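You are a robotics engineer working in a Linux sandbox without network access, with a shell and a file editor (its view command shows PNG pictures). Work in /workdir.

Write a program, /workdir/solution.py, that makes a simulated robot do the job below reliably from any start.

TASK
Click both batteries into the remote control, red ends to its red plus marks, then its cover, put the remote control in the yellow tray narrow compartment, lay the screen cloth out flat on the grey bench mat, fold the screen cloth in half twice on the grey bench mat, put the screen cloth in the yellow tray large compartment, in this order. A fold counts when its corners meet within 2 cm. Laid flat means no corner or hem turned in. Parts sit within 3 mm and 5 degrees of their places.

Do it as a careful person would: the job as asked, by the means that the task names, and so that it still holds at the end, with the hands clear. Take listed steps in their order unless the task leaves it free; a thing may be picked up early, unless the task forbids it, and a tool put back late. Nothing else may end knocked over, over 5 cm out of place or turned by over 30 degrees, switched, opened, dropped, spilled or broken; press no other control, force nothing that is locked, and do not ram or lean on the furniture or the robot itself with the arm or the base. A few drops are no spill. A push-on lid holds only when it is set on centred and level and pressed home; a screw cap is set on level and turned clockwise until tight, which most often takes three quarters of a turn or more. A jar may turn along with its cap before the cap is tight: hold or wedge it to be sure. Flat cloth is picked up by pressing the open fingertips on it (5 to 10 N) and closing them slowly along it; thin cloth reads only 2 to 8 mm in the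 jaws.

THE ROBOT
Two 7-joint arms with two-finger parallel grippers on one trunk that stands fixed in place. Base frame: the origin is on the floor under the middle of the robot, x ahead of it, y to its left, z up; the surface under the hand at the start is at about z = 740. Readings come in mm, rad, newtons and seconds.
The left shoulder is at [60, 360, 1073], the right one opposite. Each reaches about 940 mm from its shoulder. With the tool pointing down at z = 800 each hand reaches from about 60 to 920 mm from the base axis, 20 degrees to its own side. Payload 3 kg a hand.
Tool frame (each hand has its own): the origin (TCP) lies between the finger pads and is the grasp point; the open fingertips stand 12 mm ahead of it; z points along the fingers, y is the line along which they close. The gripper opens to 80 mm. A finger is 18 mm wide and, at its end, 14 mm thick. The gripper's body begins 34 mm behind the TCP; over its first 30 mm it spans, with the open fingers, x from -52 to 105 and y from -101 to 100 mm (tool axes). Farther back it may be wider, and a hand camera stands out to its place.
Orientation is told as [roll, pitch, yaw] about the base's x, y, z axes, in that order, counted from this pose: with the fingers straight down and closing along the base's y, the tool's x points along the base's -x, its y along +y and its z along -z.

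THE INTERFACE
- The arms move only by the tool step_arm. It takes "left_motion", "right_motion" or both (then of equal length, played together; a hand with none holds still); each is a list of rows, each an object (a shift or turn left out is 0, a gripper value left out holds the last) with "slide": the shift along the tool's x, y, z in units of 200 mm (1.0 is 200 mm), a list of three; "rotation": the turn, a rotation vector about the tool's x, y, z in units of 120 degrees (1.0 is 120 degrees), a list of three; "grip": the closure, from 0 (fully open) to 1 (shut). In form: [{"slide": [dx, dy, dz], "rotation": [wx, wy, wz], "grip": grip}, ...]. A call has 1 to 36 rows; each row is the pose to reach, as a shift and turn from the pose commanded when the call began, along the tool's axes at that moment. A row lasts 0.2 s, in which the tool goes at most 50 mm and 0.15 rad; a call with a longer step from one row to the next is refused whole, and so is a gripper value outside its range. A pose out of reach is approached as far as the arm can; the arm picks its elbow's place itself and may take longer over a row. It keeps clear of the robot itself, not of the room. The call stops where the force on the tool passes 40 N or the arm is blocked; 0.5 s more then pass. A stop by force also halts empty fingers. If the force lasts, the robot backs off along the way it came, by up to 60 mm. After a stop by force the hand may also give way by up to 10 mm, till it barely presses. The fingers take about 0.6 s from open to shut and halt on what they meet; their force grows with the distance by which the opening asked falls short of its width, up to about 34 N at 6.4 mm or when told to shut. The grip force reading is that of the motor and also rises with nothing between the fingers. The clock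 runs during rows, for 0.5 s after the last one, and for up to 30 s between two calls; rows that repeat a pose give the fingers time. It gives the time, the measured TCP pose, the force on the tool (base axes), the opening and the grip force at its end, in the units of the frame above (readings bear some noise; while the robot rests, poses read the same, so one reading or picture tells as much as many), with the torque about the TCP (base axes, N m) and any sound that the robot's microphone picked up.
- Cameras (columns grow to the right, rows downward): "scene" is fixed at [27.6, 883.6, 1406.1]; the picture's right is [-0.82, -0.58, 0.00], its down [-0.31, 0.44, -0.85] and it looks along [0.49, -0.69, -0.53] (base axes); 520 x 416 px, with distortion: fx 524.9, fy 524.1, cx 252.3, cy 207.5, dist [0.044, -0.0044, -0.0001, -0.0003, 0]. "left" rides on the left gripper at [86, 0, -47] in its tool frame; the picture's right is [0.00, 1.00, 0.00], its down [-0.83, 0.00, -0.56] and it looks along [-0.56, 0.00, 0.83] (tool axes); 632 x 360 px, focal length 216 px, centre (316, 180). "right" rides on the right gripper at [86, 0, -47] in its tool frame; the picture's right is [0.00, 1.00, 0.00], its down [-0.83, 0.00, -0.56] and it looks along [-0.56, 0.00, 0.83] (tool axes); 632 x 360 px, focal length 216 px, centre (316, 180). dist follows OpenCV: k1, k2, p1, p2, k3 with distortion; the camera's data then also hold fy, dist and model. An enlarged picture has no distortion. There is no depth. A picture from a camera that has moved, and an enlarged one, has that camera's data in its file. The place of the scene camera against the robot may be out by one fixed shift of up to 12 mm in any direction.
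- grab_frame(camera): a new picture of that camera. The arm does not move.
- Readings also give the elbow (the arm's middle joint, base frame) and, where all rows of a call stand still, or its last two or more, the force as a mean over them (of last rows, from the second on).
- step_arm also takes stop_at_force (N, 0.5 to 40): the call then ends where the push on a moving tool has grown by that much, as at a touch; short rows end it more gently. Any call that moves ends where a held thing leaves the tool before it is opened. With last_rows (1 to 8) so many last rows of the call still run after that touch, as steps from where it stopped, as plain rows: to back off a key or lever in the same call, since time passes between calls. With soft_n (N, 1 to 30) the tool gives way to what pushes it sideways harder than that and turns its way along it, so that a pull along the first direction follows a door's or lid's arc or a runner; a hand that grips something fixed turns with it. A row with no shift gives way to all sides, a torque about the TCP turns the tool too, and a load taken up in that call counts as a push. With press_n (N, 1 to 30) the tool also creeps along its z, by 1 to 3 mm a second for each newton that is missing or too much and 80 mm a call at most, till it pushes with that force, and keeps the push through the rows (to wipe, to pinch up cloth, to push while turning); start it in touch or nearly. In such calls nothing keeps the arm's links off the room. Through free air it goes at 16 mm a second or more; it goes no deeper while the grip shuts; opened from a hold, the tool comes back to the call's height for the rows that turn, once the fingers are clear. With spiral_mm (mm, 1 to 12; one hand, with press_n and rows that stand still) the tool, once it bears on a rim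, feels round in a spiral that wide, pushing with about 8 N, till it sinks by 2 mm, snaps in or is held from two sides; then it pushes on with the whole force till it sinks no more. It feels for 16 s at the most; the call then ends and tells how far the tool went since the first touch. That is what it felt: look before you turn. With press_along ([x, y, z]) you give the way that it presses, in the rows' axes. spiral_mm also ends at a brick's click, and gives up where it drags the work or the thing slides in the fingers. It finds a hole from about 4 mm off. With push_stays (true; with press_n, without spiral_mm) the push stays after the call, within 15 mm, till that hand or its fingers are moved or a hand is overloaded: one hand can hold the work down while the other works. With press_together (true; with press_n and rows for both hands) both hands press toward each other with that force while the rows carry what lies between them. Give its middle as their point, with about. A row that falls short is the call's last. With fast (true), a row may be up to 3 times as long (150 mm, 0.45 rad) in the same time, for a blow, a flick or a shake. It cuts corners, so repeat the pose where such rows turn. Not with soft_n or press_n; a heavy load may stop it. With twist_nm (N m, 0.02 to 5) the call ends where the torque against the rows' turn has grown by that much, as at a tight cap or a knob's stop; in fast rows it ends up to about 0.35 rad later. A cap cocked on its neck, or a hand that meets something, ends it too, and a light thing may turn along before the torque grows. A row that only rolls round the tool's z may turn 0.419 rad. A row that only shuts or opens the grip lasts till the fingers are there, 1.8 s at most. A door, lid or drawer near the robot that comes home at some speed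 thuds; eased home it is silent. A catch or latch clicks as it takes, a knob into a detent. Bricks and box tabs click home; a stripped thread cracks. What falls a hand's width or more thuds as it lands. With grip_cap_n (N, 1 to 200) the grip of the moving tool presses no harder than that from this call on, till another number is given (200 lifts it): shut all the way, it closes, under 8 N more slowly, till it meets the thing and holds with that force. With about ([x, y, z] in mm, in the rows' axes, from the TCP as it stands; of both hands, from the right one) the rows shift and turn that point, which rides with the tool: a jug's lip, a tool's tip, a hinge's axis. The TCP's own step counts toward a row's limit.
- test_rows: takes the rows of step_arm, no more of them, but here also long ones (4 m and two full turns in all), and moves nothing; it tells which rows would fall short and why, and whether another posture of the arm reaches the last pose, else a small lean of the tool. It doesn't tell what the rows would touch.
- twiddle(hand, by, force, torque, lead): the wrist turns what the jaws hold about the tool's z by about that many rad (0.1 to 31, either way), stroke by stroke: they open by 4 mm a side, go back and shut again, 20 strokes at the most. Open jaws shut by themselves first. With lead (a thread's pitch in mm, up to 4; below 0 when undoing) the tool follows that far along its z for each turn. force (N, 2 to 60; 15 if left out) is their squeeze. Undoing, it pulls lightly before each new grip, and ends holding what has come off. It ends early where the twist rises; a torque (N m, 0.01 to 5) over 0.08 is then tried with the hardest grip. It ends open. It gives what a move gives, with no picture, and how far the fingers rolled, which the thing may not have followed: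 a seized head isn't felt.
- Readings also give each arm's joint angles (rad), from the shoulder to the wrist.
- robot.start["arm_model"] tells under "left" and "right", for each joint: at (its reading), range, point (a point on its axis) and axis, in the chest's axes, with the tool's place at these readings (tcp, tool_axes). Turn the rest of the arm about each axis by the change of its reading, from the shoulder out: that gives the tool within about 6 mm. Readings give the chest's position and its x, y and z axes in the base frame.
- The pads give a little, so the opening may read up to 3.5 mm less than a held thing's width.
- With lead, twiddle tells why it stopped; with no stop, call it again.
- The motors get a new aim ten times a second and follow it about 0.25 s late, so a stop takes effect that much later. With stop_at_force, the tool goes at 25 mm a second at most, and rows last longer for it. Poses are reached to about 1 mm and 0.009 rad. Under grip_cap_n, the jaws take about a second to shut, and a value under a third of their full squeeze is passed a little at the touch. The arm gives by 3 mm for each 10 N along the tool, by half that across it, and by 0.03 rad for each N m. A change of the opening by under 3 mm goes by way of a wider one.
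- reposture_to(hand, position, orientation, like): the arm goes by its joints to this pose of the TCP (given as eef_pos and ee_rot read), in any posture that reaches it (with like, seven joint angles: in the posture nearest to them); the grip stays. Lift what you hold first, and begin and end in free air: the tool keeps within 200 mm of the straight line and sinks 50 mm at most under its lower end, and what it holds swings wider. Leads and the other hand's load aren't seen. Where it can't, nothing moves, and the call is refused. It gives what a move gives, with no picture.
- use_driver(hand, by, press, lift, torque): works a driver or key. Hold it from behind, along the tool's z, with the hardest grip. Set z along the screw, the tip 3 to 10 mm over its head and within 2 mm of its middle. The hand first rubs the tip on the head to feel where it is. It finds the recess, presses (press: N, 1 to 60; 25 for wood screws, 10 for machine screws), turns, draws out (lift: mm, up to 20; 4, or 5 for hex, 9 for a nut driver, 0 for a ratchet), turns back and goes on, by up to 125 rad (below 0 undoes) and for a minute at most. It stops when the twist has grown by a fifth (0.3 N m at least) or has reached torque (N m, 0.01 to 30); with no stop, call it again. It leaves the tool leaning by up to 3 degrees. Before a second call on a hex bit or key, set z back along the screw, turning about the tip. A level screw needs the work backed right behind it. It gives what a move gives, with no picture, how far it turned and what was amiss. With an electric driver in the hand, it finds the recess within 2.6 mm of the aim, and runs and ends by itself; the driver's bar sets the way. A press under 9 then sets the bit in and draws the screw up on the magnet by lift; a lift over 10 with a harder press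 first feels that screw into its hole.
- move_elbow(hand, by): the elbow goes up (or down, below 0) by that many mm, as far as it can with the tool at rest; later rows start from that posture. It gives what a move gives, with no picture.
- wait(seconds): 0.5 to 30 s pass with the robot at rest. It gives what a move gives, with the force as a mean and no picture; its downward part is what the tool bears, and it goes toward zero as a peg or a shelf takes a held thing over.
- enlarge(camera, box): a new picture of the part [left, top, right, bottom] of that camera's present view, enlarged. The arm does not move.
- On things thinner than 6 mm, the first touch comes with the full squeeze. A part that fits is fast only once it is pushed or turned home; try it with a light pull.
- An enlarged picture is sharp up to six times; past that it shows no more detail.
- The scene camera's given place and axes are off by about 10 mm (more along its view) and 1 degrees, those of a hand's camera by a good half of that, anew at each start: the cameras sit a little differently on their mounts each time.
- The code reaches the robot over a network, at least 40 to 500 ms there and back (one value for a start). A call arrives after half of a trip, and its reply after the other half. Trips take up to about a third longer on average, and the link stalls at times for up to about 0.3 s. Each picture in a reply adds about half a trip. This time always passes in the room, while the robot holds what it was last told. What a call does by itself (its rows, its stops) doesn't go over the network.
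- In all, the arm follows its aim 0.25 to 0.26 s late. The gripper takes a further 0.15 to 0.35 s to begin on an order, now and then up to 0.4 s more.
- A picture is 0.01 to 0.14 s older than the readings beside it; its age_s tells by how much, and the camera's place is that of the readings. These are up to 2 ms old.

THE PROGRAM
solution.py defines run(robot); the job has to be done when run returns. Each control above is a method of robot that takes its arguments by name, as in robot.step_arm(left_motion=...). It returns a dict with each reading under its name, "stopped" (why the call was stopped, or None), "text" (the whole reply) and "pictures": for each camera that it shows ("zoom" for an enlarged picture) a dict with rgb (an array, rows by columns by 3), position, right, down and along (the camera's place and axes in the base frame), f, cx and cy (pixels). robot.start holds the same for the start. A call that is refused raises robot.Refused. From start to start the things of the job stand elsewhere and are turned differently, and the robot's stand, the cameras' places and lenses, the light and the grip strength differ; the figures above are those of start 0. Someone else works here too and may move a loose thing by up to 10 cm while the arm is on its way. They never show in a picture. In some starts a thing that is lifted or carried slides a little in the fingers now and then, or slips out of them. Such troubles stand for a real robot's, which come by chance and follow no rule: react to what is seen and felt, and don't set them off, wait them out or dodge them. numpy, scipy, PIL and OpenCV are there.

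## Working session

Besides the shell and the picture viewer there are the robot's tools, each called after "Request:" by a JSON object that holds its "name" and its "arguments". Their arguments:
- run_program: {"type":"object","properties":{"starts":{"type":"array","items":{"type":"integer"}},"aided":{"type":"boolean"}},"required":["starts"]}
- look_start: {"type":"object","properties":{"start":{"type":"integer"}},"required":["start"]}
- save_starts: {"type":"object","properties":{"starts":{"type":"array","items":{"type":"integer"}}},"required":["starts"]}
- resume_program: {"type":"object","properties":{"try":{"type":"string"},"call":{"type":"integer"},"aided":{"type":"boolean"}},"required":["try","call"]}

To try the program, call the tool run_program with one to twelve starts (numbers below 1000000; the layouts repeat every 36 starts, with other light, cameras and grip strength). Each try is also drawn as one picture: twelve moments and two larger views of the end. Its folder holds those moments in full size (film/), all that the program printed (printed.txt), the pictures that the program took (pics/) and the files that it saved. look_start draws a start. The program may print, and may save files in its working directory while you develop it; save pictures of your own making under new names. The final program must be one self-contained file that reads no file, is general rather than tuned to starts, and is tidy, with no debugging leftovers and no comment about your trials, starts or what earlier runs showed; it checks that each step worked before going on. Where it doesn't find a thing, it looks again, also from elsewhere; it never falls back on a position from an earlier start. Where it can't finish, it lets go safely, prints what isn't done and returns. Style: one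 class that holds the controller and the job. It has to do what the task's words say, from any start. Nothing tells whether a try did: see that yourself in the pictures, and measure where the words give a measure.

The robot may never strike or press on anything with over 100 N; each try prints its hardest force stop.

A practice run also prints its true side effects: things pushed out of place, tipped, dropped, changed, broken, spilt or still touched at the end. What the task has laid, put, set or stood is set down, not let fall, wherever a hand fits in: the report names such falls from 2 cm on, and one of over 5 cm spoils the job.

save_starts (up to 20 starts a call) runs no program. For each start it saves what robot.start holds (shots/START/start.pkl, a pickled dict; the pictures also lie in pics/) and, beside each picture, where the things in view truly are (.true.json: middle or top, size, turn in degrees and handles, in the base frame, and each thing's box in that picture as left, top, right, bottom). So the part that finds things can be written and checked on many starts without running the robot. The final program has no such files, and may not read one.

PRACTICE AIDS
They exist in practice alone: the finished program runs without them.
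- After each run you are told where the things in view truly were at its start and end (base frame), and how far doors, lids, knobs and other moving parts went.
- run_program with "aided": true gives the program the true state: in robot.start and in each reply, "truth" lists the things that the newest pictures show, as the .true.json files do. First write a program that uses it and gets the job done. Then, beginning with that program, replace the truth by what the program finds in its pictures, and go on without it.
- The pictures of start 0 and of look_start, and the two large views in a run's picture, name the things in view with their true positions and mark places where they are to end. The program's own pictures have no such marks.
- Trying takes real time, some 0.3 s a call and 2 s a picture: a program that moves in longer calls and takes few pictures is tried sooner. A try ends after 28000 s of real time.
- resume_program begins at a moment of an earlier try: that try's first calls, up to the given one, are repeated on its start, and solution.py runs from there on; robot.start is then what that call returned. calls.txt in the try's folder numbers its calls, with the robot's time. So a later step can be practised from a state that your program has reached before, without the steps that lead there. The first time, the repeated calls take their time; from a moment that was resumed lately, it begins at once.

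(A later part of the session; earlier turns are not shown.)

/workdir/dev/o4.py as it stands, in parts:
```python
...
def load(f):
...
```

```bash
cd /workdir; cat src/d_remote.py
```

```text
    # ---- getting ready ----

    def calibrate(self, hand, target):
        """Finds how the hand's camera sits on its mount, from five views of a thing that shows detail."""
        facing = self.arm_heading(hand, target)
        for swing in (0.9, 0.6):
            views = []
            for yaw, pitch, distance, shift in ((0, NADIR, 260, (0, 0)), (swing, NADIR, 200, (0, 60)), (0, 0.15, 190, (0, 0)),
                                                (-swing, NADIR, 200, (0, -60)), (0, NADIR, 190, (60, 0))):
                middle = target + np.r_[turn(shift, facing + yaw), 0]
                self.travel({hand: self.viewpoint(middle, distance, facing + yaw, pitch)})
                views.append(self.picture(hand, target, 95))
            lens = self.fit_lens(views)
            if lens is not None:
                self.lens[hand] = lens
                return

    def survey(self):
        """Finds all the things of the job roughly, and calibrates both cameras on them."""
        for x, shift in ((520, 0), (600, 30), (540, -110), (430, 110)):
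            targets = {"left": np.array([x, 280 + shift, TABLE]), "right": np.array([x, -200 + shift, TABLE])}
            self.travel({hand: self.viewpoint(target, 370, 0) for hand, target in targets.items()})
            left, right = self.picture("left"), self.picture("right")
            near = self.picture("right", targets["right"], 210)
            self.mat = self.find_mat([left, right])
            self.tray = self.find_tray(left) or self.spot(left, "yellow", TRAY_RIM)
            self.cloth = self.mat and (self.find_cloth(left) or self.find_cloth(right))
            self.battery = next(iter(self.find_batteries(near)), None)
            self.board = self.battery and self.find_board(near, self.battery)
            if self.mat and self.tray and self.cloth and self.board:
                break
        else:
            raise Unfinished("the things of the job are not all to be found")
        self.calibrate("left", np.r_[self.cloth.centre, TABLE + 15])
        self.see_tray()
        self.calibrate("right", np.r_[self.board.centre, TABLE + 15])
        self.mat = self.find_mat([left, right]) or self.mat
        self.board = self.find_board(near, self.board) or self.board
        self.remote = self.find_remote(near) or self.board
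        self.cover = self.find_cover(near) or self.board

    def free_place(self, size, near, yaws, hands):
        """A place on the mat, close to `near` and within the hands' reach, with room for a thing of that size."""
        places = (self.mat.centre + grid(220, 440, 10)).reshape(-1, 2)
        reach = np.array([min(self.reach_margin(hand, place) for hand in hands) for place in places])
        scores = []
        for yaw in yaws:
            points = places[:, None] + turn(rim_of(size, 20)[0], yaw)
            room = np.min([gap_to(thing, points) for thing in (self.board, self.tray, self.cloth)]
                          + [30 - gap_to(self.mat, points)], 0).min(1)
            scores.append(np.minimum(np.minimum(room, reach), 20) - 0.02 * np.linalg.norm(places - near, axis=1))
        best = np.unravel_index(np.argmax(scores), np.shape(scores))
        return box(places[best[1]], yaws[best[0]], TABLE)

    # ---- handling rigid things ----

    def ways_to_carry(self, thing, goal):
        """Each hand's ways to take the thing to the goal, as (margin in mm, hand, half turn of the grip), best first."""
        ways = [(min(self.reach_margin(hand, [thing.centre, goal.centre]), 30 + 5 * (hand == "right"),
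                     *(200 * self.wrist_margin(hand, end.centre, end.yaw + flip) - 20 for end in (thing, goal))), hand, flip)
                for hand in HANDS for flip in (0, np.pi)]
        return sorted(ways, reverse=True)

    def tool_at(self, hand, thing, z, flip=0.0):
        return pose(thing.centre, z, self.wrist_yaw(hand, thing.centre, thing.yaw + flip))

    def grasp(self, hand, tool, width):
        """Closes the jaws at the pose. Tells whether they hold something of that width; if not, they let go."""
        self.travel({hand: raised(tool, 30)}, opening=width + 14, height=805)
        self.move({hand: tool}, step=10, stop_at_force=8)
        if np.abs(self.aim[hand] - tool)[:3].max() < 4:
            self.jaws([hand], [0, 0])
            if self.holds(hand, width):
                return True
        self.let_go(hand, width + 14)
        return False

    def holds(self, hand, width):
        return -4 < self.opening(hand) - width < 2.5

    def carry(self, hand, tool, height, width):
        """Takes what the hand holds slowly to over the pose, at that height. Tells whether it is still held."""
        over = np.r_[tool[:2], height, tool[3:]]
        reached = self.move({hand: [np.r_[self.aim[hand][:2], height, self.aim[hand][3:]], over]}, step=16)
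        return reached and self.holds(hand, width)

    def lower(self, hand, tool, start, beyond, force=5):
        """Lowers what the hand holds until it touches, and gives how far over the pose that was."""
        self.move({hand: raised(tool, start)}, step=10, stop_at_force=12)
        self.move({hand: raised(tool, -beyond)}, step=2.5, stop_at_force=force)
        return self.measured(hand)[2] - tool[2]

    def let_go(self, hand, opening):
        self.jaws([hand], [opening] * 2)
        self.move({hand: raised(self.aim[hand], 30)}, step=15)

    def set_down(self, hand, tool, height, width):
        if self.carry(hand, tool, height, width) or self.holds(hand, width):
            self.lower(hand, np.r_[self.aim[hand][:2], tool[2], self.aim[hand][3:]], 12, 14)
        self.let_go(hand, width + 6)

    def true_up(self, view, tool):
        """The pose, corrected for how far the hand stands off its aim as its camera's data tell."""
        return tool - np.r_[(view.tool - self.aim[view.hand])[:2], 0, 0, 0, 0]

    def press(self, xy, top, yaw, force):
        """Presses a part down with the shut fingertips, and gives how far over `top` it then stands."""
        hand = self.hand_to_touch(xy)
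        tool = pose(xy, top + TIP, self.wrist_yaw(hand, xy, yaw, np.pi))
        self.travel({hand: raised(tool, 18)}, opening=0, height=805)
        self.move({hand: raised(tool, -0.35 * force)}, step=2.5, stop_at_force=force)
        over = self.measured(hand)[2] - tool[2]
        self.move({hand: raised(self.aim[hand], 25)})
        return over

    # ---- the remote control ----

    def see_remote(self):
        return self.seek("remote", self.find_remote, reach=72)

    def on_remote(self, local):
        return box(self.remote.centre + turn(local, self.remote.yaw), self.remote.yaw, self.remote.floor)

    def slot_of(self, battery):
        """The slot in which the battery lies with its red end to the plus mark, if any."""
        for index, slot in enumerate(SLOTS):
            offset = turn(battery.centre - self.on_remote(slot).centre, -self.remote.yaw)
            if (np.abs(offset) < [4.5, 2.5]).all() and abs(wrap(battery.yaw - self.remote.yaw)) < 0.12:
                return index
        return None

    def sits_well(self, view, depth, flip):
        """Whether the red end of the held battery still begins where it should between the fingers."""
        spots = [[-np.cos(flip) * (RED_FROM + shift), aside, depth - BATTERY_RADIUS]
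                 for shift in (6, -6) for aside in (-3, 0, 3)]
        reds = [self.sample(view, coloured(view, "red"), [spot[:2]], spot[2])[0]
                for spot in view.tool[:3] + spots @ axes_of(view.tool).T]
        return max(reds[:3]) > 0.5 > max(reds[3:])

    def insert_battery(self, slot, tilt):
        """Lays a loose battery in the slot, with the hand tilted away from the other slot by that angle."""
        battery = self.seek("battery", self.find_loose_battery)
        goal = self.on_remote(slot)
        width, depth = 2 * BATTERY_RADIUS, 8.5 if tilt else 7.5
        height = max(goal.z + REMOTE_SIZE[2], battery.z) + depth + 13
        margin, hand, flip = self.ways_to_carry(battery, goal)[0]
        direct = margin > -15
        if not direct:
            hands = [max(HANDS, key=lambda hand: self.reach_margin(hand, end.centre)) for end in (battery, goal)]
            goal = self.free_place(np.array([60.0, 60.0]), battery.centre, [goal.yaw + np.pi / 2], hands)
            margin, hand, flip = self.ways_to_carry(battery, goal)[0]
        grip = self.tool_at(hand, battery, battery.z + depth, flip)
        if not self.grasp(hand, grip, width):
            return
        if not direct:
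            self.battery = goal
            return self.set_down(hand, self.tool_at(hand, goal, goal.z + BATTERY_RADIUS + depth, flip), height, width)
        tool = self.tool_at(hand, goal, goal.z + SEATED + 4.5, flip)
        tool[3] = -tilt * np.sign(slot[1]) * np.cos(flip)
        tool[:3] -= axes_of(tool)[:, 2] * depth
        if self.carry(hand, tool, height, width):
            view = self.picture(hand)
            if self.sits_well(view, depth, flip) and -2.5 < self.lower(hand, self.true_up(view, tool), 12, 5) < 9:
                return self.let_go(hand, width + 6)
        self.set_down(hand, grip, height, width)

    def uncover_bay(self):
        """Where a wrinkle of the cloth lies over the bay, lifts it back."""
        for _ in range(4):
            remote = self.see_remote()
            around = (self.on_remote(BAY).centre + turn(grid(25, 26, 2), remote.yaw)).reshape(-1, 2)
            covered = self.sample(remote.view, coloured(remote.view, "orange"), around, remote.z) > 0.5
            if covered.mean() < 0.05:
                return
            way = wrap(remote.yaw, angle_of(self.cloth.centre - around.mean(0)), np.pi / 2)
            place = around[covered].mean(0) + 32 * heading(way)
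            hand = self.hand_to_touch(place)
            tool = pose(place, remote.z - 8, self.wrist_yaw(hand, place, way, np.pi))
            self.travel({hand: raised(tool, 45)}, opening=60)
            self.move({hand: tool}, step=10, stop_at_force=6)
            self.jaws([hand], [0, 0])
            self.move({hand: [tool + np.r_[shift * heading(way), lift, 0, 0, 0] for shift, lift in ((0, 25), (45, 25), (45, 8))]},
                      step=10)
            self.let_go(hand, 60)

    def fit_batteries(self):
        self.uncover_bay()
        pressed = set()
        for _ in range(16):
            remote = self.see_remote()
            filled = {self.slot_of(battery) for battery in self.find_batteries(remote.view, remote.floor + SEATED)} - {None}
            pressed &= filled
            if len(pressed) == len(SLOTS):
                return
            if filled - pressed:
                index = min(filled - pressed)
                top = remote.floor + SEATED + BATTERY_RADIUS
                if self.press(self.on_remote(SLOTS[index]).centre, top, remote.yaw, 20) < 1.2:
                    pressed.add(index)
            else:
                outward = [np.linalg.norm(self.on_remote(slot * [1, 11]).centre - self.cloth.centre) for slot in SLOTS]
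                index = min({0, 1} - filled, key=outward.__getitem__)
                self.insert_battery(SLOTS[index], 0.35 * len(filled))
        raise Unfinished("the batteries do not click in")

    def fit_cover(self):
        width = COVER_SIZE[1]
        for _ in range(7):
            cover = self.seek("cover", self.find_cover)
            remote = self.see_remote()
            goal = self.on_remote(BAY)
            cover.yaw = wrap(cover.yaw, goal.yaw, np.pi)
            _, hand, flip = self.ways_to_carry(cover, goal)[0]
            grip = self.tool_at(hand, cover, cover.z - 1, flip)
            if not self.grasp(hand, grip, width):
                continue
            tool = self.tool_at(hand, goal, remote.z - 1, flip)
            if self.carry(hand, tool, tool[2] + 25, width):
                over = self.lower(hand, self.true_up(self.picture(hand), tool), 23, 6, force=6)
                before = 24
                while 7 < over < before - 2.5 and self.holds(hand, width):
                    self.jaws([hand], [0, 0], press_n=10, spiral_mm=3)
                    before, over = over, self.measured(hand)[2] - tool[2]
                if -3 < over < 7:
                    self.let_go(hand, width + 12)
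                    self.see_remote()
                    if abs(self.press(self.on_remote(BAY).centre, remote.z, remote.yaw, 25)) < 1.8:
                        return
                    continue
            self.set_down(hand, grip, tool[2] + 25, width)
        raise Unfinished("the cover does not click on")

    def see_tray(self):
        return self.seek("tray", self.find_tray, distance=400, reach=170)

    def in_tray(self, along):
        return box(self.tray.centre + along * heading(self.tray.yaw), self.tray.yaw + np.pi / 2, TRAY_FLOOR)

    def move_remote(self, goal):
        """Sets the remote control down at the goal, either way round, or as far on the way as one hand can."""
        remote, width = self.remote, REMOTE_SIZE[1]
        goals = [box(goal.centre, goal.yaw + end, goal.z) for end in (0, np.pi)]
        (margin, hand, flip), goal = max(((self.ways_to_carry(remote, goal)[0], goal) for goal in goals), key=lambda way: way[0][0])
        if margin < -15:
            goal = self.free_place(REMOTE_SIZE[:2] + [0, 50], goal.centre, [0, np.pi / 4, np.pi / 2, -np.pi / 4], HANDS)
            goals = [box(goal.centre, goal.yaw + end, goal.z) for end in (0, np.pi)]
            (margin, hand, flip), goal = max(((self.ways_to_carry(remote, goal)[0], goal) for goal in goals), key=lambda way: way[0][0])
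        rise = REMOTE_SIZE[2] - 3
        if self.grasp(hand, self.tool_at(hand, remote, remote.floor + rise, flip), width):
            self.set_down(hand, self.tool_at(hand, goal, goal.z + rise, flip), TABLE + 48 + rise, width)
            self.remote = box(self.aim[hand], goal.yaw, goal.z + REMOTE_SIZE[2])

    def stow_remote(self):
        for _ in range(8):
            self.see_tray()
            remote, goal = self.see_remote(), self.in_tray(NARROW)
            offset = turn(remote.centre - goal.centre, -goal.yaw)
            if (np.abs(offset) < 20).all() and abs(wrap(remote.yaw - goal.yaw, 0, np.pi)) < 0.2 and remote.floor < TRAY_FLOOR + 6:
                return
            self.move_remote(goal)
        raise Unfinished("the remote control does not go into the tray")

    # ---- the board ----

    def see_board(self):
        return self.seek("board", lambda view: self.find_board(view, self.board), distance=330, reach=140)

    @staticmethod
    def pusher(board, way, distance):
        """Where the fingers begin and end a push of the board at that angle."""
        back = np.abs(heading(way - board.yaw)) @ board.size / 2 + 9
        return board.centre + np.outer([-back - 12, distance - back], heading(way))

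    def push_board(self, way, distance):
        """Slides the board along, with the open fingers behind one of its edges."""
        places = self.pusher(self.board, way, distance)
        hand = self.hand_to_touch(places)
        start, end = (pose(place, TABLE + TIP + 3, self.wrist_yaw(hand, places[0], way, np.pi)) for place in places)
        self.travel({hand: raised(start, 40)}, opening=70)
        self.move({hand: start}, step=10, stop_at_force=8)
        self.move({hand: end}, step=8, stop_at_force=20)
        self.board = box(self.board.centre + distance * heading(way), self.board.yaw, BOARD_TOP, BOARD_SIZE)
        self.move({hand: self.aim[hand] + np.r_[-8 * heading(way), 20, 0, 0, 0]}, step=10)

    def make_room(self):
        """Slides the empty board aside if the flat cloth needs its place. Gives the cloth's site."""
        def merit(push):
            way, distance = push
            moved = box(board.centre + distance * heading(way), board.yaw, BOARD_TOP, BOARD_SIZE)
            there, back = self.pusher(board, way, distance), self.pusher(moved, way + np.pi, distance)
            margins = [self.reach_margin(self.hand_to_touch(places), places) for places in (there, back)]
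            margins += [35 - gap_to(self.mat, back[0]), -50 - gap_to(self.mat, moved.centre)]
            return min(self.cloth_site(moved)[0], CLOTH_ROOM) + 0.3 * min(*margins, 0) - 0.04 * distance

        for attempt in range(3):
            board = self.see_board()
            room, site = self.cloth_site(board)
            if room > CLOTH_ROOM - 4 - 3 * attempt or attempt == 2:
                return site
            self.board_home = self.board_home or board
            away = angle_of(board.centre - site.centre)
            ways = [wrap(board.yaw + quarter, away, np.pi) for quarter in (0, np.pi / 2)]
            self.push_board(*max(product(ways, range(15, 180, 10)), key=merit))

    def restore_board(self):
        home = self.board_home
        for attempt in range(5 if home else 0):
            offset = home.centre - self.see_board().centre
            if np.linalg.norm(offset) < 12 + 5 * attempt:
                return
            way = wrap(home.yaw, angle_of(offset), np.pi / 2)
            self.push_board(way, offset @ heading(way))
        if home:
            raise Unfinished("the board does not slide back")
```

```bash
cd /workdir; cat src/e_cloth.py; cat dev/build.sh dev/tr.py dev/t8.py dev/ed.py dev/lg.sh
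```

```text
    # ---- the cloth ----

    def see_cloth(self, reach=215):
        """Looks at the cloth from above, till all of it is near the middle of the view."""
        elsewhere = [self.mat.centre + [0, shift] for shift in (0, -220, 220)]
        for _ in range(8):
            guess = self.cloth
            view = self.view_of("left", np.r_[guess.centre, TABLE], 1.85 * reach, reach, wrap(guess.yaw, 0, np.pi / 2))
            whole = self.find_cloth(view)
            if whole and np.linalg.norm(whole.centre - guess.centre) < 60:
                self.cloth = whole
                return whole
            reach = max(reach, 215)
            rough = whole or self.spot(view, "orange", TABLE)
            if not rough and not elsewhere:
                break
            self.cloth = rough or box(elsewhere.pop(0), 0, TABLE)
        raise Unfinished("the cloth is not to be found")

    def cloth_site(self, board):
        """Where the flat cloth has the most room, and how much."""
        places = (self.mat.centre + grid(70, 300, 5)).reshape(-1, 2)
        square = wrap(self.tray.yaw, 0, np.pi / 2)
        best = []
        for yaw in np.radians(np.arange(-24, 25, 2)):
            site = box(places, yaw, TABLE, np.full(2, CLOTH_SIDE))
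            corners = places[:, None] + turn(CORNERS * (CLOTH_SIDE / 2 - 15), yaw)
            spans = np.linalg.norm(corners - [SHOULDER[hand][:2] for hand in HANDS * 2], axis=-1)
            room = np.min([gap_between(site, self.tray), gap_between(site, board), margin_within(site, self.mat) + 10,
                           spans.min(1) - REACH[0] + 15, REACH[1] + 15 - spans.max(1)], 0)
            scores = np.minimum(room, 25) - 0.03 * np.linalg.norm(places - self.cloth.centre, axis=1) - 5 * abs(yaw - square)
            best.append((scores.max(), room[scores.argmax()], box(places[scores.argmax()], yaw, TABLE, site.size)))
        return max(best, key=lambda option: option[0])[1:]

    def side_by_side(self, places, z, yaw):
        """Poses for the left and the right hand, with their cameras turned outward."""
        return {hand: pose(place, z, yaw + side * np.pi / 2) for hand, place, side in zip(HANDS, places, (-1, 1))}

    def drag(self, tools, ends):
        """Presses the shut fingertips on the cloth and draws them along to their ends."""
        self.travel({hand: raised(tool, 30) for hand, tool in tools.items()}, opening=0)
        self.move({hand: raised(tool, 3) for hand, tool in tools.items()}, step=12, stop_at_force=6)
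        self.jaws(list(tools), [0] * 3, press_n=4)
        self.move({hand: np.r_[ends[hand], self.aim[hand][2:]] for hand in tools}, step=15, press_n=4)
        self.move({hand: raised(self.aim[hand], 50) for hand in tools})

    def is_flat(self, cloth, yaw):
        """Whether the cloth lies free and shows its full size every way."""
        spans = [np.linalg.norm(edge_of(cloth, start, way) - edge_of(cloth, start, way + np.pi))
                 for way in (yaw, yaw + np.pi / 2)
                 for start in cloth.centre + np.outer(np.linspace(-0.35, 0.35, 7) * cloth.size[1], heading(way + np.pi / 2))]
        return (cloth.area > 0.93 * CLOTH_SIDE ** 2 and min(spans) > CLOTH_SIDE - 20
                and min(gap_between(cloth, thing) for thing in (self.tray, self.board)) > -2)

    def lay_flat(self, site):
        """Pulls the far and then the near corners outward, till the cloth is flat."""
        for pull in range(9):
            cloth = self.see_cloth()
            tips = tips_of(cloth, site.yaw)
            yaw = angle_of(tips[:2].sum(0) - tips[2:].sum(0))
            if pull % 2 == 0 and self.is_flat(cloth, yaw):
                return cloth
            tips = tips_of(cloth, yaw)
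            edge, beyond = (slice(2, 4), 0) if pull % 2 else (slice(0, 2), 10)
            inward = (tips.mean(0) - tips) / np.linalg.norm(tips.mean(0) - tips, axis=1, keepdims=True)
            ends = site.centre + turn(CORNERS * (CLOTH_SIDE / 2 - 15) + [beyond, 0], site.yaw)
            self.drag(self.side_by_side((tips + 28 * inward)[edge], CLOTH_TOUCH, site.yaw), dict(zip(HANDS, ends[edge])))
            self.cloth = site
        raise Unfinished("the cloth does not lie flat")

    def press_on(self, tools, opening, force):
        """Presses the open fingertips on the cloth."""
        self.move({hand: raised(tool, 25) for hand, tool in tools.items()})
        self.move({hand: [raised(tool, 25), raised(tool, 15), raised(tool, 3)] for hand, tool in tools.items()}, step=12, opening=opening)
        self.jaws(list(tools), [opening] * 4, press_n=force, grip_cap_n=30)

    def shut(self, hands, **options):
        """Shuts the nearly closed jaws on the cloth between them, and gives the hands that have got none."""
        weak = hands
        for attempt in range(3):
            if attempt:
                self.jaws(weak, [max(map(self.opening, weak)) + 7], **options)
            self.jaws(weak, [0] * 6, **options)
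            weak = [hand for hand in hands if self.reading[hand + "_grip_force"] < 15 and self.opening(hand) > 1.2]
            if not weak:
                break
        return [hand for hand in hands if self.opening(hand) <= 1.2]

    def pinch(self, tools, force):
        """Gathers a pleat in each hand; a hand that gets none tries again, wider and harder. Tells whether all hold."""
        self.travel({hand: raised(tool, 35) for hand, tool in tools.items()}, opening=50)
        for more in (0, 4, 8):
            width = 50 + 2 * more
            self.press_on(tools, width, force + more)
            self.jaws(list(tools), np.arange(width - 8, 8, -8), press_n=force + more)
            tools = {hand: tools[hand] for hand in self.shut(list(tools), press_n=force + more)}
            if not tools:
                return True
        return False

    def fold(self, tools, force, way):
        """Lifts the cloth by two points of its fold line, and lays it down doubled with that line leading along `way`."""
        def pair(ahead, z):
            return {hand: pose(tool[:2] + ahead * way, z, tool[5]) for hand, tool in tools.items()}

        held = self.pinch(tools, force)
        if held:
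            self.move(pair(0, 785), step=15)
            for ahead, z, step in ((0, 840, 30), (-100, 930, 30), (-100, 900, 30), (-40, 865, 20), (75, 762, 20)):
                self.move(pair(ahead, z), step=step)
        self.jaws(list(tools), [40, 40])
        self.move({hand: raised(self.aim[hand], 80) for hand in tools})
        return held

    def first_fold(self, cloth):
        """Folds the flat cloth into a strip that runs away from the robot, with its hems on the right."""
        tips = tips_of(cloth, wrap(cloth.yaw, 0, np.pi / 2))
        far, near = tips[:2].mean(0), tips[2:].mean(0)
        yaw, middle = angle_of(far - near), (far + near) / 2
        tools = {hand: pose(middle + side * (CLOTH_SIDE / 2 - 18) * heading(yaw), CLOTH_TOUCH, yaw)
                 for hand, side in zip(HANDS, (1, -1))}
        return self.fold(tools, 10, heading(yaw + np.pi / 2))

    def bare_margin(self, cloth, hem, yaw):
        """How far the lower layer sticks out at this point of its hem: the upper layer's edge casts a shadow."""
        view = self.picture("left", np.r_[hem + 20 * heading(yaw + np.pi / 2), cloth.z], 70)
        band = hem + turn(grid(40, 30, 0.5) + [0, 30], yaw)
        inside = cv2.erode(np.uint8(coloured(view, "orange")), np.ones((5, 5)))
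        shades = self.sample(view, np.where(inside, view.tones.brightness, np.nan), band, cloth.z)
        rises = np.nan_to_num(shades[4:] / shades[:-4] - 1).mean(1)
        return 1 + rises.argmax() / 2 if rises.max() > 0.015 else 0.0

    def second_fold(self, cloth):
        """Folds the strip into a square. The right hand takes the lower layer alone, which carries the upper one."""
        tips = tips_of(cloth, wrap(cloth.yaw, 0, np.pi))
        yaw = angle_of(tips[1] - tips[3])
        along, across = heading(yaw), heading(yaw + np.pi / 2)
        spine = edge_of(cloth, (tips[0] + tips[2]) / 2 + 6 * along - 40 * across, yaw + np.pi / 2)
        hem = edge_of(cloth, (tips[1] + tips[3]) / 2 + 4.5 * along + 40 * across, yaw - np.pi / 2)
        inset = min(self.bare_margin(cloth, hem, yaw) - 11.5, 8)
        return self.fold(self.side_by_side([spine - 2 * across, hem + inset * across], CLOTH_TOUCH, yaw), 8, -along)

    def straddle(self, cloth, lead):
        """Stands the open left fingers just over the mat, either side of the corner that lies at that angle.

        Gives how far they are from its tip.
        """
        out, aside = turn(cloth.outline - cloth.centre, -lead).T
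        depth = next(depth for depth in range(40, 0, -1) if np.ptp(aside[out > out.max() - depth]) < 71)
        span = aside[out > out.max() - depth]
        place = cloth.centre + turn([out.max() - depth + 9, (span.min() + span.max()) / 2], lead)
        tool = pose(place, TABLE + TIP, self.wrist_yaw("left", place, lead, np.pi))
        self.travel({"left": raised(tool, 35)}, opening=78)
        self.press_on({"left": tool}, 78, 2)
        self.move({"left": raised(self.aim["left"], GIVE * self.reading["left_wrist_force"][2] + V['hover'])})
        return depth - 9

    def square_up(self, cloth, lead):
        """Pats the four loose corners together from both sides."""
        self.straddle(cloth, lead)
        self.jaws(["left"], [*range(70, 20, -8), 16, 16])
        self.jaws(["left"], [40, 60, 78])
        self.move({"left": raised(self.aim["left"], 50)})

    def carry_cloth(self, cloth, lead):
        """Clamps the four loose corners together, and lays the cloth along a diagonal of the large compartment."""
        def merit(end):
            places = goal.centre + np.outer([20, 95], heading(end))
            wrist = min(self.wrist_margin(hand, place, grip[5] + end - lead) for place in places)
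            return min(self.reach_margin(hand, places), 200 * wrist - 20, 40) - abs(wrap(end - lead))

        hand, goal = "left", self.in_tray(LARGE)
        depth = self.straddle(cloth, lead)
        self.jaws([hand], np.arange(70, 8, -8))
        if not self.shut([hand]):
            grip = self.aim[hand].copy()
            end = max(goal.yaw + np.pi / 4 + np.arange(4) * np.pi / 2, key=merit)
            yaw = self.wrist_yaw(hand, goal.centre, grip[5] + end - lead)
            rest = goal.centre + (113 - depth) * heading(end)
            self.move({hand: [pose(grip[:2] - back * heading(lead), z, grip[5]) for back, z in ((0, 780), (50, 880), (70, 935))]},
                      step=20)
            self.move({hand: [pose(rest - back * heading(end), z, yaw) for back, z in ((70, 935), (70, 870), (0, 763))]}, step=18)
            self.cloth = goal
        self.jaws([hand], [16, 28, 40, 44])
        self.let_go(hand, 44)

    def fold_cloth(self):
        site = self.make_room()
        self.first_fold(self.lay_flat(site))
        strip = self.see_cloth()
        self.second_fold(strip)
        self.lead = wrap(strip.yaw, 0, np.pi) - np.pi / 4
        cloth = self.see_cloth(140)
        self.square_up(cloth, wrap(cloth.yaw + np.pi / 4, self.lead, np.pi / 2))

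    def stow_cloth(self):
        self.see_tray()
        cloth = self.see_cloth(140)
        self.carry_cloth(cloth, wrap(cloth.yaw + np.pi / 4, self.lead, np.pi / 2))
        self.see_cloth(140)
#!/bin/bash
# build.sh tN : experiment build; all prints go to log.txt, only lines starting with '!' are printed
cd /workdir; { cat src/*.py dev/rec.py dev/cx.py; cat <<'P'
import builtins, os
def print(*a, **k):
    s = ' '.join(str(x) for x in a); open('log.txt', 'a').write(s + '\n')
    if s.startswith(('! tray', '! squared', 'DONE', 'NOT DONE', 'real', 'The job', 'Stopped')): builtins.print(s)
N = int(os.getcwd().split('start')[-1].split('/')[0]) if 'start' in os.getcwd() else 0
P
for f in "$@"; do cat dev/$f.py; done; } > solution.py; python3 -m py_compile solution.py
# tracer: wraps Job methods; everything goes to log.txt
def corners(j): return np.array(j.robot.truth['screen cloth'][0]['own_corners'])
fmt = lambda L: ' '.join('(%d %d)' % tuple(d) for d in np.round(L))
views = {}
def short(x):
    if isinstance(x, SimpleNamespace): return '<%s %.0f>' % (x.centre.round().astype(int).tolist(), np.degrees(x.yaw)) if hasattr(x, 'yaw') else '<v>'
    if isinstance(x, (tuple, list)): return ' '.join(map(short, x))
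    return str(np.round(x, 1)) if isinstance(x, (float, np.ndarray)) else str(x)
def trace(name, before=None, after=None):
    f = getattr(Job, name)
    def g(j, *a, **k):
        n = len(j.robot.log)
        if before: before(j, *a, **k)
        r = f(j, *a, **k)
        if after:
            heard = ''.join(l[2].get('text', '').partition('heard:')[2].partition('\n')[0] for l in j.robot.log[n:])
            s = after(j, r, *a, **k)
            if s is not None: print(' ', name, s, heard)
        return r
    setattr(Job, name, g)
def mark(name): trace(name, before=lambda j, *a: print('#%d %s t%.0f r%.0f' % (len(j.robot.log) - 1, name, j.reading['time_s'], time.time() - T0)))
def gaps(j, tag):
    if not j.robot.truth: views[tag] = (j.cloth, None, j.lens); return print(' ', tag, j.cloth.size.round())
    K = corners(j)[:, :2]; yaw = wrap(j.cloth.yaw, 0, np.pi / 2)
    if tag == 'strip': L = turn(K - K[0], -yaw); print('!', tag, fmt([L[3], L[2] - L[1]]), j.cloth.size.round())
    elif tag != 'flat':
        yaw = wrap(j.cloth.yaw + np.pi / 4, angle_of(K.mean(0) - j.cloth.centre), np.pi / 2)
        print('!', tag, fmt(turn(K[[0, 3, 2, 1]] - K.mean(0), -yaw)), 'max', round(max(np.linalg.norm(a - b) for a in K for b in K)), j.cloth.size.round())
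    views[tag] = (j.cloth, K, j.lens); pickle.dump(views, open('views.pkl', 'wb'))
T0 = time.time()
for n in ('fit_batteries', 'fit_cover', 'stow_remote', 'make_room', 'lay_flat', 'first_fold', 'second_fold', 'square_up', 'carry_cloth', 'restore_board', 'withdraw'): mark(n)
trace('fit_lens', after=lambda j, r, v: None if r is not None else 'FAILED')
trace('grasp', after=lambda j, r, h, t, w: '%s %s %s%s' % (h[0], t[:2].round(), j.opening(h), '' if r else ' FAILED'))
trace('carry', after=lambda j, r, h, *a: None if r else 'FAILED %s %s' % (j.opening(h), extra(j.reading)[-1:]))
trace('sits_well', after=lambda j, r, *a: None if r else 'NO')
trace('lower', after=lambda j, r, *a, **k: short(r))
trace('press', after=lambda j, r, *a: short(r))
trace('jaws', after=lambda j, r, hs, o, **k: None if 'spiral_mm' not in k else 'spiral z%.1f' % j.measured(hs[0])[2])
trace('push_board', after=lambda j, r, w, d: '%.0f %.0f' % (np.degrees(w), d))
trace('see_board', after=lambda j, r: short(r) + ' %.2f room %.0f' % (r.score, j.cloth_site(r)[0]))
trace('is_flat', after=lambda j, r, c, y: '%s %.3f %s' % (r, c.area / CLOTH_SIDE ** 2, j.robot.truth['screen cloth'][0]['lies_open'] if j.robot.truth else ''))
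trace('shut', after=lambda j, r, hs, **k: ' '.join('%s/%.0f' % (j.opening(h), j.reading[h + '_grip_force']) for h in hs))
trace('bare_margin', after=lambda j, r, *a: short(r))
trace('straddle', after=lambda j, r, *a: '%d z%.1f F%.1f' % (r, j.measured('left')[2], j.reading['left_wrist_force'][2]))
trace('first_fold', before=lambda j, *a: gaps(j, 'flat'))
trace('second_fold', before=lambda j, *a: gaps(j, 'strip'))
trace('square_up', before=lambda j, *a: gaps(j, 'quarter'))
trace('carry_cloth', before=lambda j, *a: gaps(j, 'squared'))
trace('stow_cloth', after=lambda j, r: gaps(j, 'tray') or '%s %d' % (turn(j.cloth.centre - j.in_tray(LARGE).centre, -j.tray.yaw).round(), np.degrees(wrap(j.cloth.yaw - j.tray.yaw, 0, np.pi / 2))))
def run(robot): Job(Rec(robot)).work()
V = dict(hover=[0.3, 0.0, 0.8][N // 36 % 3])
_fold = Job.fold
def _move(j, targets, step=45.0, **k):
    r = _mv(j, targets, step, **k); t = list(targets.values())
    if step == 15 and len(t) == 2 and np.ndim(t[0]) == 1 and t[0][2] == 785 and 'strip' in views:
        views['2low'] = [j.picture(h) for h in HANDS]; K = corners(j)
        print('  low', fmt((K[[0, 3, 2, 1]] - K.mean(0))[:, :2]), [j.opening(h) for h in HANDS])
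    return r
_mv = Job.move; Job.move = _move
import re
A,B,C,D,E,F=['/workdir/src/'+f for f in ('a_head.py','b_motion.py','c_see.py','d_remote.py','e_cloth.py','f_job.py')]
def sub(f, a, b):
    s=open(f).read()
    if a not in s: print('MISSING', f[13:], a[:80]); return
    open(f,'w').write(s.replace(a,b,1))
def drop(f, pat):
    L=open(f).read().split('\n'); open(f,'w').write('\n'.join(l for l in L if not re.search(pat,l)))
def span(f, a, b, new):
    s=open(f).read()
    if a not in s or (b and b not in s[s.index(a):]): print('MISSING', f[13:], a[:60], b); return
    i=s.index(a); k=s.index(b,i) if b else len(s); open(f,'w').write(s[:i]+new+s[k:])
#!/bin/bash
# lg.sh run [excl]: condensed logs
for n in $(ls -d /workdir/runs/$1_start* | sed 's/.*start//' | sort -n); do echo "== $n v$((n/36%6)) L$((n%36)): $(grep -v -E "${2:-xxxx}" /workdir/runs/$1_start$n/log.txt | sed 's/stops so far.*//; s/^ *//; s/  */ /g; s/ $//' | cut -c1-${3:-130} | tr '\n' '|')"; done
```

```bash
cd /workdir; cat dev/rec.py dev/cx.py dev/ld.py dev/lay2.py dev/rect.py; ls runs | tail -15; ls runs/059_start1768; python3 - <<'E'
import pickle
d=pickle.load(open([__import__('glob').glob('shots/*/start.pkl')][0][0],'rb'))
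import pprint
pprint.pprint(d['arm_model'],width=200, compact=True)
E
```

```text
import pickle, time
class Rec:
    def __init__(s, robot): s._r = robot; s.start = robot.start; s.Refused = robot.Refused; s.log = [('start', {}, robot.start)]; s.truth = {}; s.note(robot.start)
    def note(s, r):
        for n in {t['name'] for t in r.get('truth', [])}: s.truth[n] = [t for t in r['truth'] if t['name'] == n]
    def __getattr__(s, n):
        f = getattr(s._r, n)
        def g(**kw):
            t = time.time(); r = f(**kw); r['real'] = time.time() - t; s.log.append((n, kw, r)); s.note(r)
            if 'limit at 40' in r.get('text', ''): print('  HARD', len(s.log) - 1, {k: (len(v) if isinstance(v, list) else v) for k, v in kw.items()}, extra(r)[-1][:34])
            for w in ('out of reach', 'other arm', 'left the', 'blocked'):
                if w in r.get('text', ''): print('  NOTE', len(s.log) - 1, [l[:130] for l in r['text'].split('\n') if w in l][0])
            return r
        return g
    def dump(s): pickle.dump(s.log, open('log.pkl', 'wb'))
def extra(r):
    return [l[:160] for l in r['text'].split('\n') if not any(l.startswith(k) for k in ('left_', 'right_', 'chest', 'time_s', 'right joints', 'left joints'))]

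def cloth_truth(j, tag=''):
    c = j.robot.truth['screen cloth'][0]; K = np.array(c['own_corners'])
    gap = max(np.linalg.norm(a - b) for a in K for b in K)
    print('!', tag, 'gap %.0f' % gap, K.astype(int).tolist(), 'top', c['top_z'], 'open', c['lies_open'])
    return K
def scene(j, centre, half=220):
    if not hasattr(j, 'sc'): j.sc = j.robot.grab_frame(camera='scene')['pictures']['scene']
    p = j.sc; q = np.array([p['right'], p['down'], p['along']]) @ (np.array(centre) - p['position'])
    u = q[:2] / q[2] * p['f'] + [p['cx'], p['cy']]; w = half / q[2] * p['f']
    j.robot.enlarge(camera='scene', box=[int(max(0, u[0] - w)), int(max(0, u[1] - w * .8)), int(min(520, u[0] + w)), int(min(416, u[1] + w * .8))])
def eye(j, h='left'): j.robot.enlarge(camera=h, box=[176, 190, 456, 348])
def show(j, h, tag=''):
    r = j.reading; print('!', tag, h[0], r[h + '_eef_pos'], r[h + '_ee_rot'], 'F', r[h + '_wrist_force'], 'M', r[h + '_moment'], 'open', r[h + '_opening'], r[h + '_grip_force'], extra(r))
def resumed(robot):
    robot = Rec(robot)
    if 'left_eef_pos' not in robot.start: robot.start = robot.wait(seconds=0.5)
    return Job(robot)
def variant(tag):
    for k in range(99):
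        try: os.mkdir(f'/workdir/var/{tag}_{k}'); return k
        except FileExistsError: pass
def scoop_pose(inner, yaw, side, W, h):
    roll = side * np.arcsin(h / (max(W, 30) + 14)); t = pose(inner, 0, yaw, 0, roll); A = axes_of(t)
    t[:2] -= (A @ [0, side * W / 2, TIP])[:2]
    t[2] = TABLE + 0.2 - (A @ [0, -side * (W / 2 + 14), TIP])[2]
    return t
import sys, pickle, glob, numpy as np, cv2
src=''.join(open(f).read() for f in sorted(glob.glob('/workdir/src/*.py')))
exec(src.split('\ndef run(robot)')[0])
def mk():
    st=pickle.load(open('/workdir/shots/0/start.pkl','rb'))
    return Job(SimpleNamespace(start=st))
def sheet(ims,cols,scale=1,name='/workdir/v/a.png'):
    ims=[cv2.resize(np.dstack([i]*3) if i.ndim==2 else i,None,fx=scale,fy=scale,interpolation=cv2.INTER_AREA) for i in ims]
    h=max(i.shape[0] for i in ims); w=max(i.shape[1] for i in ims); rows=-(-len(ims)//cols)
    S=np.zeros((rows*h,cols*w,3),np.uint8)
    for k,i in enumerate(ims): S[k//cols*h:k//cols*h+i.shape[0],k%cols*w:k%cols*w+i.shape[1]]=i
    cv2.imwrite(name,S[:,:,::-1])
import json
def view_from(png, hand):
    d=json.load(open(png[:-3]+'json')); v=SimpleNamespace(hand=hand)
    axes=np.array([d['right'],d['down'],d['along']]).T@CAMERA_AXES.T
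    v.tool=np.r_[np.array(d['position'])-axes@CAMERA_PLACE,Rotation.from_matrix(axes@TOOL_DOWN).as_euler('xyz')]
    v.rgb=cv2.imread(png)[:,:,::-1].copy(); v.focal=d['f']; v.centre=np.array([d['cx'],d['cy']])-.5; v.tones=tones_of(v.rgb); return v
import json,sys; sys.path.insert(0,'/workdir/dev')
from ld import *
def things(n):
    T={}
    for c in ('scene','left','right'):
        L=json.load(open(f'/workdir/shots/{n}/pics/000_{c}.true.json'))['things']
        for nm in {t['name'] for t in L}:
            l=[t for t in L if t['name']==nm]
            if len(l)>len(T.get(nm,[])): T[nm]=l
    return T
def bx(t,swap=False):
    s=np.array(t['size'][:2],float); y=np.radians(t['yaw'])
    if s[0]<s[1] and not swap: s=s[::-1]; y+=np.pi/2
    return box(t.get('centre',t.get('top')),y,0,s)
if __name__=='__main__':
  for n in range(36):
    T=things(n); r=bx(T['remote control'][0]); 
    d=lambda p:'%3d/%3d'%tuple(np.linalg.norm(np.array(p[:2])-SHOULDER[h][:2]) for h in ('right','left'))
    bay=r.centre+turn(BAY,r.yaw)
    cl=np.array(T['screen cloth'][0]['corners'])[:,:2]
    print(n,'rem',d(r.centre),'bay',d(bay),'cov',d(T['battery cover'][0]['centre']),'bat',*[d(b['centre']) for b in T['battery']],'mat',T['grey bench mat'][0]['top'][:2],'board',T['remote board'][0]['centre'][:2],T['remote board'][0]['yaw'], [k for k in T if k not in ('remote control','battery','battery cover','screen cloth','grey bench mat','remote board') and 'tray' not in k and 'plug' not in k] if n<6 else '')
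import sys; sys.path.insert(0,'/workdir/dev')
exec(open('/workdir/dev/ld.py').read())
run,tag=sys.argv[1],sys.argv[2]; half=int(sys.argv[3]); ims=[]
for n in sys.argv[4:]:
    v=pickle.load(open(f'/workdir/runs/{run}_start{n}/views.pkl','rb'))
    if tag not in v: continue
    c,K,lens=v[tag]; j=mk(); j.lens=lens
    st=half/200; yaw=wrap(c.yaw,0,np.pi/2)
    g=grid(half,half,st)[::-1,::-1].transpose(1,0,2)
    P=c.centre+turn(g,yaw)
    im=np.dstack([np.nan_to_num(j.sample(c.view,c.view.rgb[...,k],P,c.z)) for k in range(3)])
    m=np.median(im[150:250,150:250,0]); im=np.uint8(np.clip((im-0.45*m)*200/(0.55*m),0,255)) if 0 else np.uint8(np.clip(im*200/m,0,255)); im=im.copy()
    for i,k in enumerate(K):
        l=turn(k-c.centre,-yaw); p=(int(200-l[1]/st),int(200-l[0]/st)); cv2.circle(im,p,2,(0,0,255),-1); cv2.putText(im,str(i),(p[0]+3,p[1]-3),0,0.4,(255,255,255),1)
    cv2.putText(im,n,(3,14),0,0.5,(255,255,0),1); ims.append(im)
sheet(ims,4)
058_start1685
058_start1692
058_start1710
059_start1730
059_start1746
059_start1750
059_start1761
059_start1764
059_start1768
059_start1787
059_start1795
059_start1809
059_start1816
059_start1821
059_start1827
calls.txt
film
film.png
log.txt
pics
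printed.txt
solution.py
views.pkl
{'left': {'at': [0.31398, -0.14067, 0.09233, 2.30139, 0.01553, 0.98053, 0.39636],
          'axis': [[0.0, 0.0, -1.0], [0.3089, 0.9511, 0.0], [0.1334, -0.0433, -0.9901], [0.3944, 0.9188, 0.0129], [-0.7662, 0.3211, 0.5566], [0.3865, 0.9223, 0.0], [0.0, 0.0, 1.0]],
          'point': [[60.0, 360.0, 0.0], [60.0, 360.0, 0.0], [17.8, 373.7, 312.9], [92.8, 341.3, 324.4], [428.9, 199.1, 179.2], [428.9, 199.1, 179.2], [510.1, 165.1, 72.2]],
          'range': [[-2.86234, 2.86234], [-1.72788, 1.72788], [-2.86234, 2.86234], [0.10472, 3.03687], [-2.86234, 2.86234], [-0.57596, 3.12414], [-3.64774, 2.07694]],
          'slides': [False, False, False, False, False, False, False],
          'tcp': [510.1, 165.1, -27.8],
          'tool_axes': [[-1.0, 0.0005, 0.0], [0.0005, 1.0, 0.0], [0.0, 0.0, -1.0]]},
 'right': {'at': [0.11345, -0.08831, 0.09268, 2.24449, 0.00977, 0.98524, 0.20036],
           'axis': [[0.0, 0.0, 1.0], [-0.1132, 0.9936, 0.0], [-0.0877, -0.01, 0.9961], [-0.2042, 0.9789, -0.0082], [0.8167, 0.1658, -0.5528], [-0.1989, 0.98, 0.0], [-0.0001, 0.0, -1.0]],
           'point': [[60.0, -360.0, 0.0], [60.0, -360.0, 0.0], [32.3, -363.2, 314.8], [112.7, -346.3, 322.0], [470.9, -272.8, 178.5], [470.9, -272.8, 178.5], [557.1, -255.3, 71.5]],
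           'range': [[-2.86234, 2.86234], [-1.72788, 1.72788], [-2.86234, 2.86234], [0.10472, 3.03687], [-2.86234, 2.86234], [-0.57596, 3.12414], [-3.64774, 2.07694]],
           'slides': [False, False, False, False, False, False, False],
           'tcp': [557.1, -255.3, -28.5],
           'tool_axes': [[-1.0, 0.0, 0.0001], [0.0, 1.0, 0.0], [-0.0001, 0.0, -1.0]]}}
```

```bash
cd /workdir; for n in 1730 1746 1750 1761 1764 1768 1787 1809; do echo "== $n L$((n%36))"; grep -E '^!|low \(|shut|bare|straddle' runs/059_start$n/log.txt | cut -c1-110 | sed 's/^ *//' | tr '\n' '|'; echo; done; for n in 1433 ; do :; done; ls -d runs/057*; for d in runs/057*; do grep -E '^!' $d/log.txt | cut -c1-150 | tr '\n' '|'; echo; done
```

```text
== 1730 L2
shut 2.6/13 2.6/26 |! strip (5 9) (3 1) [321. 157.]|bare_margin 10.5 |shut 8.2/26 2.4/14 |low (-141 -12) (-135 -8) (140 10) (137 10) [2.1, 2.4]|! quarter (-1 -9) (-4 -1) (3 2) (1 8) max 16 [164. 158.]|straddle 25 z752.3 F3.3 |! squared (-1 -1) (-10 1) (6 -2) (5 2) max 16 [160. 155.]|straddle 31 z752.4 F0.6 |shut 5.5/26 |! tray (-7 -9) (-8 1) (9 2) (6 5) max 20 [160. 141.]|
== 1746 L18
shut 2.5/25 2.7/26 |! strip (9 3) (11 3) [322. 156.]|bare_margin 10.0 |shut 7.2/28 2.4/25 |low (-138 12) (-132 10) (140 -12) (130 -12) [1.7, 2.3]|! quarter (-11 0) (-4 1) (11 -6) (5 5) max 23 [169. 157.]|straddle 25 z754.5 F0.1 |! squared (-11 1) (-4 -6) (10 -1) (5 6) max 22 [169. 152.]|straddle 28 z754.2 F1.9 |shut 5.3/26 |! tray (-12 -4) (-7 2) (13 -2) (5 4) max 25 [166. 142.]|
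== 1750 L22
shut 2.6/28 2.5/28 |! strip (8 5) (8 0) [318. 156.]|bare_margin 10.5 |shut 7.6/25 2.1/28 |low (-143 -18) (-132 -17) (141 18) (134 17) [1.8, 2.1]|! quarter (-6 -11) (-12 11) (9 -2) (9 2) max 25 [172. 162.]|straddle 24 z753.1 F-0.4 |! squared (-8 -6) (-11 9) (10 -4) (9 1) max 25 [166. 158.]|straddle 31 z752.1 F-0.1 |shut 4.8/27 |! tray (-5 -1) (-16 9) (12 -6) (10 -2) max 32 [167. 156.]|
== 1761 L33
shut 2.4/27 2.2/27 |! strip (12 6) (10 2) [322. 156.]|bare_margin 9.0 |shut 6.5/28 2.2/28 |low (-142 -2) (-133 -2) (141 3) (134 2) [2.0, 2.2]|! quarter (-8 -2) (-3 -1) (8 -5) (4 8) max 16 [171. 159.]|straddle 23 z752.4 F2.2 |! squared (-6 0) (-13 -4) (10 0) (9 4) max 23 [154. 162.]|straddle 31 z752.4 F0.0 |shut 4.9/30 |! tray (-5 -4) (-11 1) (9 -1) (7 4) max 21 [168. 152.]|
== 1764 L0
shut 2.5/26 2.5/23 |! strip (7 6) (6 2) [318. 155.]|bare_margin 12.0 |shut 3.1/28 1.5/26 |low (-148 -31) (-134 -28) (140 27) (142 31) [3.1, 1.5]|! quarter (3 -7) (-5 5) (-1 0) (2 3) max 14 [160. 164.]|straddle 26 z752.4 F2.5 |! squared (3 -2) (-4 7) (-1 -3) (3 -2) max 12 [161. 157.]|straddle 31 z752.5 F2.2 |shut 6.1/28 |! tray (4 -2) (-7 4) (-2 -1) (5 -2) max 14 [159. 154.]|
== 1768 L4
shut 2.7/17 2.8/14 |! strip (7 7) (5 -1) [319. 155.]|bare_margin 9.0 |shut 2.2/20 1.5/34 |low (-140 -22) (-124 -18) (134 18) (130 20) [2.2, 1.5]|! quarter (-12 -26) (-9 -28) (11 19) (9 36) max 66 [172. 160.]|straddle 10 z753.7 F2.7 |! squared (-12 -29) (-7 -20) (12 20) (8 29) max 61 [173. 160.]|straddle 13 z752.2 F2.5 |shut 2.7/33 |! tray (23 -35) (27 -42) (-21 33) (-29 43) max 101 [217. 137.]|
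== 1787 L23
shut 2.5/27 2.1/27 |! strip (8 7) (7 2) [319. 156.]|bare_margin 7.0 |shut 6.9/25 1.3/26 |low (-133 19) (-134 21) (139 -20) (129 -21) [2.1, 1.3]|! quarter (-5 13) (3 -5) (4 -2) (-1 -6) max 20 [165. 151.]|straddle 23 z752.3 F4.1 |! squared (-4 9) (2 -3) (3 0) (-2 -5) max 15 [164. 149.]|straddle 27 z752.2 F1.1 |shut 6.6/24 |! tray (-6 7) (1 -5) (4 -1) (1 -2) max 14 [157. 146.]|
== 1809 L9
shut 2.3/39 2.3/28 |! strip (6 8) (5 2) [317. 156.]|bare_margin 9.0 |shut 2.9/35 2.4/37 |low (-145 0) (-134 4) (141 -2) (139 -2) [2.9, 2.4]|! quarter (4 -13) (-5 3) (-1 5) (2 6) max 19 [162. 164.]|straddle 23 z753.2 F1.0 |! squared (2 -2) (-4 4) (-3 -4) (4 2) max 9 [158. 162.]|straddle 31 z753.3 F0.4 |shut 4.5/39 |! tray (3 -7) (-5 6) (-4 -3) (5 5) max 15 [152. 154.]|
runs/057_start1302
runs/057_start1312
runs/057_start1359
runs/057_start1367
runs/057_start1371
runs/057_start1379
runs/057_start1421
runs/057_start1423
runs/057_start1464
runs/057_start1465
runs/057_start1482
runs/057_start1507
! strip (6 10) (5 0)|! quarter (-2 -5) (0 -4) (3 1) (-1 7) max 12 adj 12|! squared (-3 -3) (1 -2) (1 4) (1 0) max 8 adj 6|! tray (-5 0) (0 -4) (2 5) (2 0) max 9 adj 9|
! strip (7 8) (5 1)|! quarter (-1 -5) (-2 -4) (3 0) (0 8) max 13 adj 13|! squared (-1 0) (-2 -1) (2 0) (1 1) max 4 adj 4|! tray (-1 -2) (-3 2) (1 -2) (3 2) max 6 adj 6|
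! strip (5 9) (4 1)|! quarter (-6 -22) (-2 18) (11 10) (-3 -5) max 40 adj 40|! squared (-10 -4) (0 7) (11 5) (-1 -8) max 22 adj 17|! tray (-16 -54) (3 27) (14 32) (-2 -5) max 91 adj 83|
! strip (9 8) (5 -2)|! quarter (-2 -20) (-9 -1) (8 32) (2 -11) max 53 adj 44|! squared (-6 -14) (-7 -2) (9 28) (4 -12) max 45 adj 40|! tray (-1 -114) (-83 -4) (107 41) (-24 77) max 195 adj 195|
! strip (7 10) (5 -2)|! quarter (60 6) (50 -3) (-154 9) (44 -12) max 214 adj 203|! squared (60 8) (48 -4) (-153 7) (45 -11) max 214 adj 202|! tray (51 7) (41 5) (-131 -14) (40 2) max 183 adj 173|
! strip (7 8) (6 0)|! quarter (56 23) (49 6) (-163 -4) (58 -25) max 222 adj 222|! squared (56 23) (49 5) (-163 -1) (58 -26) max 222 adj 222|! tray (56 22) (49 7) (-163 -6) (59 -24) max 222 adj 222|
! strip (8 8) (6 3)|! quarter (-1 -4) (-2 0) (1 3) (2 0) max 7 adj 5|! squared (-3 -5) (-3 2) (4 1) (3 2) max 9 adj 9|! tray (-4 -10) (-5 2) (6 2) (3 6) max 18 adj 18|
! strip (7 6) (6 -2)|! quarter (-1 -5) (-5 -2) (3 -7) (3 14) max 21 adj 21|! squared (-1 -1) (-5 2) (3 -5) (3 4) max 12 adj 12|! tray (0 -5) (-12 4) (7 0) (5 2) max 20 adj 20|
! strip (6 7) (4 -1)|! quarter (1 -3) (-8 10) (7 0) (-1 -7) max 19 adj 18|! squared (1 -6) (-7 7) (7 1) (-1 -3) max 16 adj 16|! tray (129 -14) (-10 38) (-27 133) (-91 -157) max 297 adj 297|
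! strip (6 11) (4 2)|! quarter (-4 -27) (-4 -6) (9 34) (0 -2) max 62 adj 42|! squared (-6 -28) (-5 -3) (10 31) (1 0) max 61 adj 37|! tray (-73 105) (-1 -165) (15 108) (60 -49) max 279 adj 279|
! strip (6 9) (5 -2)|! quarter (51 35) (44 11) (-157 6) (63 -52) max 227 adj 227|! squared (51 35) (44 11) (-157 6) (63 -52) max 227 adj 227|! tray (52 34) (44 10) (-157 11) (61 -54) max 227 adj 227|
! strip (7 6) (7 6)|! quarter (50 37) (47 14) (-159 -18) (61 -33) max 221 adj 221|! squared (50 37) (48 13) (-159 -17) (61 -33) max 221 adj 221|! tray (-48 52) (70 -40) (-82 46) (60 -58) max 176 adj 176|
```

```bash
cd /workdir; python3 dev/rect.py 059 quarter 115 1730 1746 1750 1761 1764 1768 1787 1809
```

```text
(no output)
```

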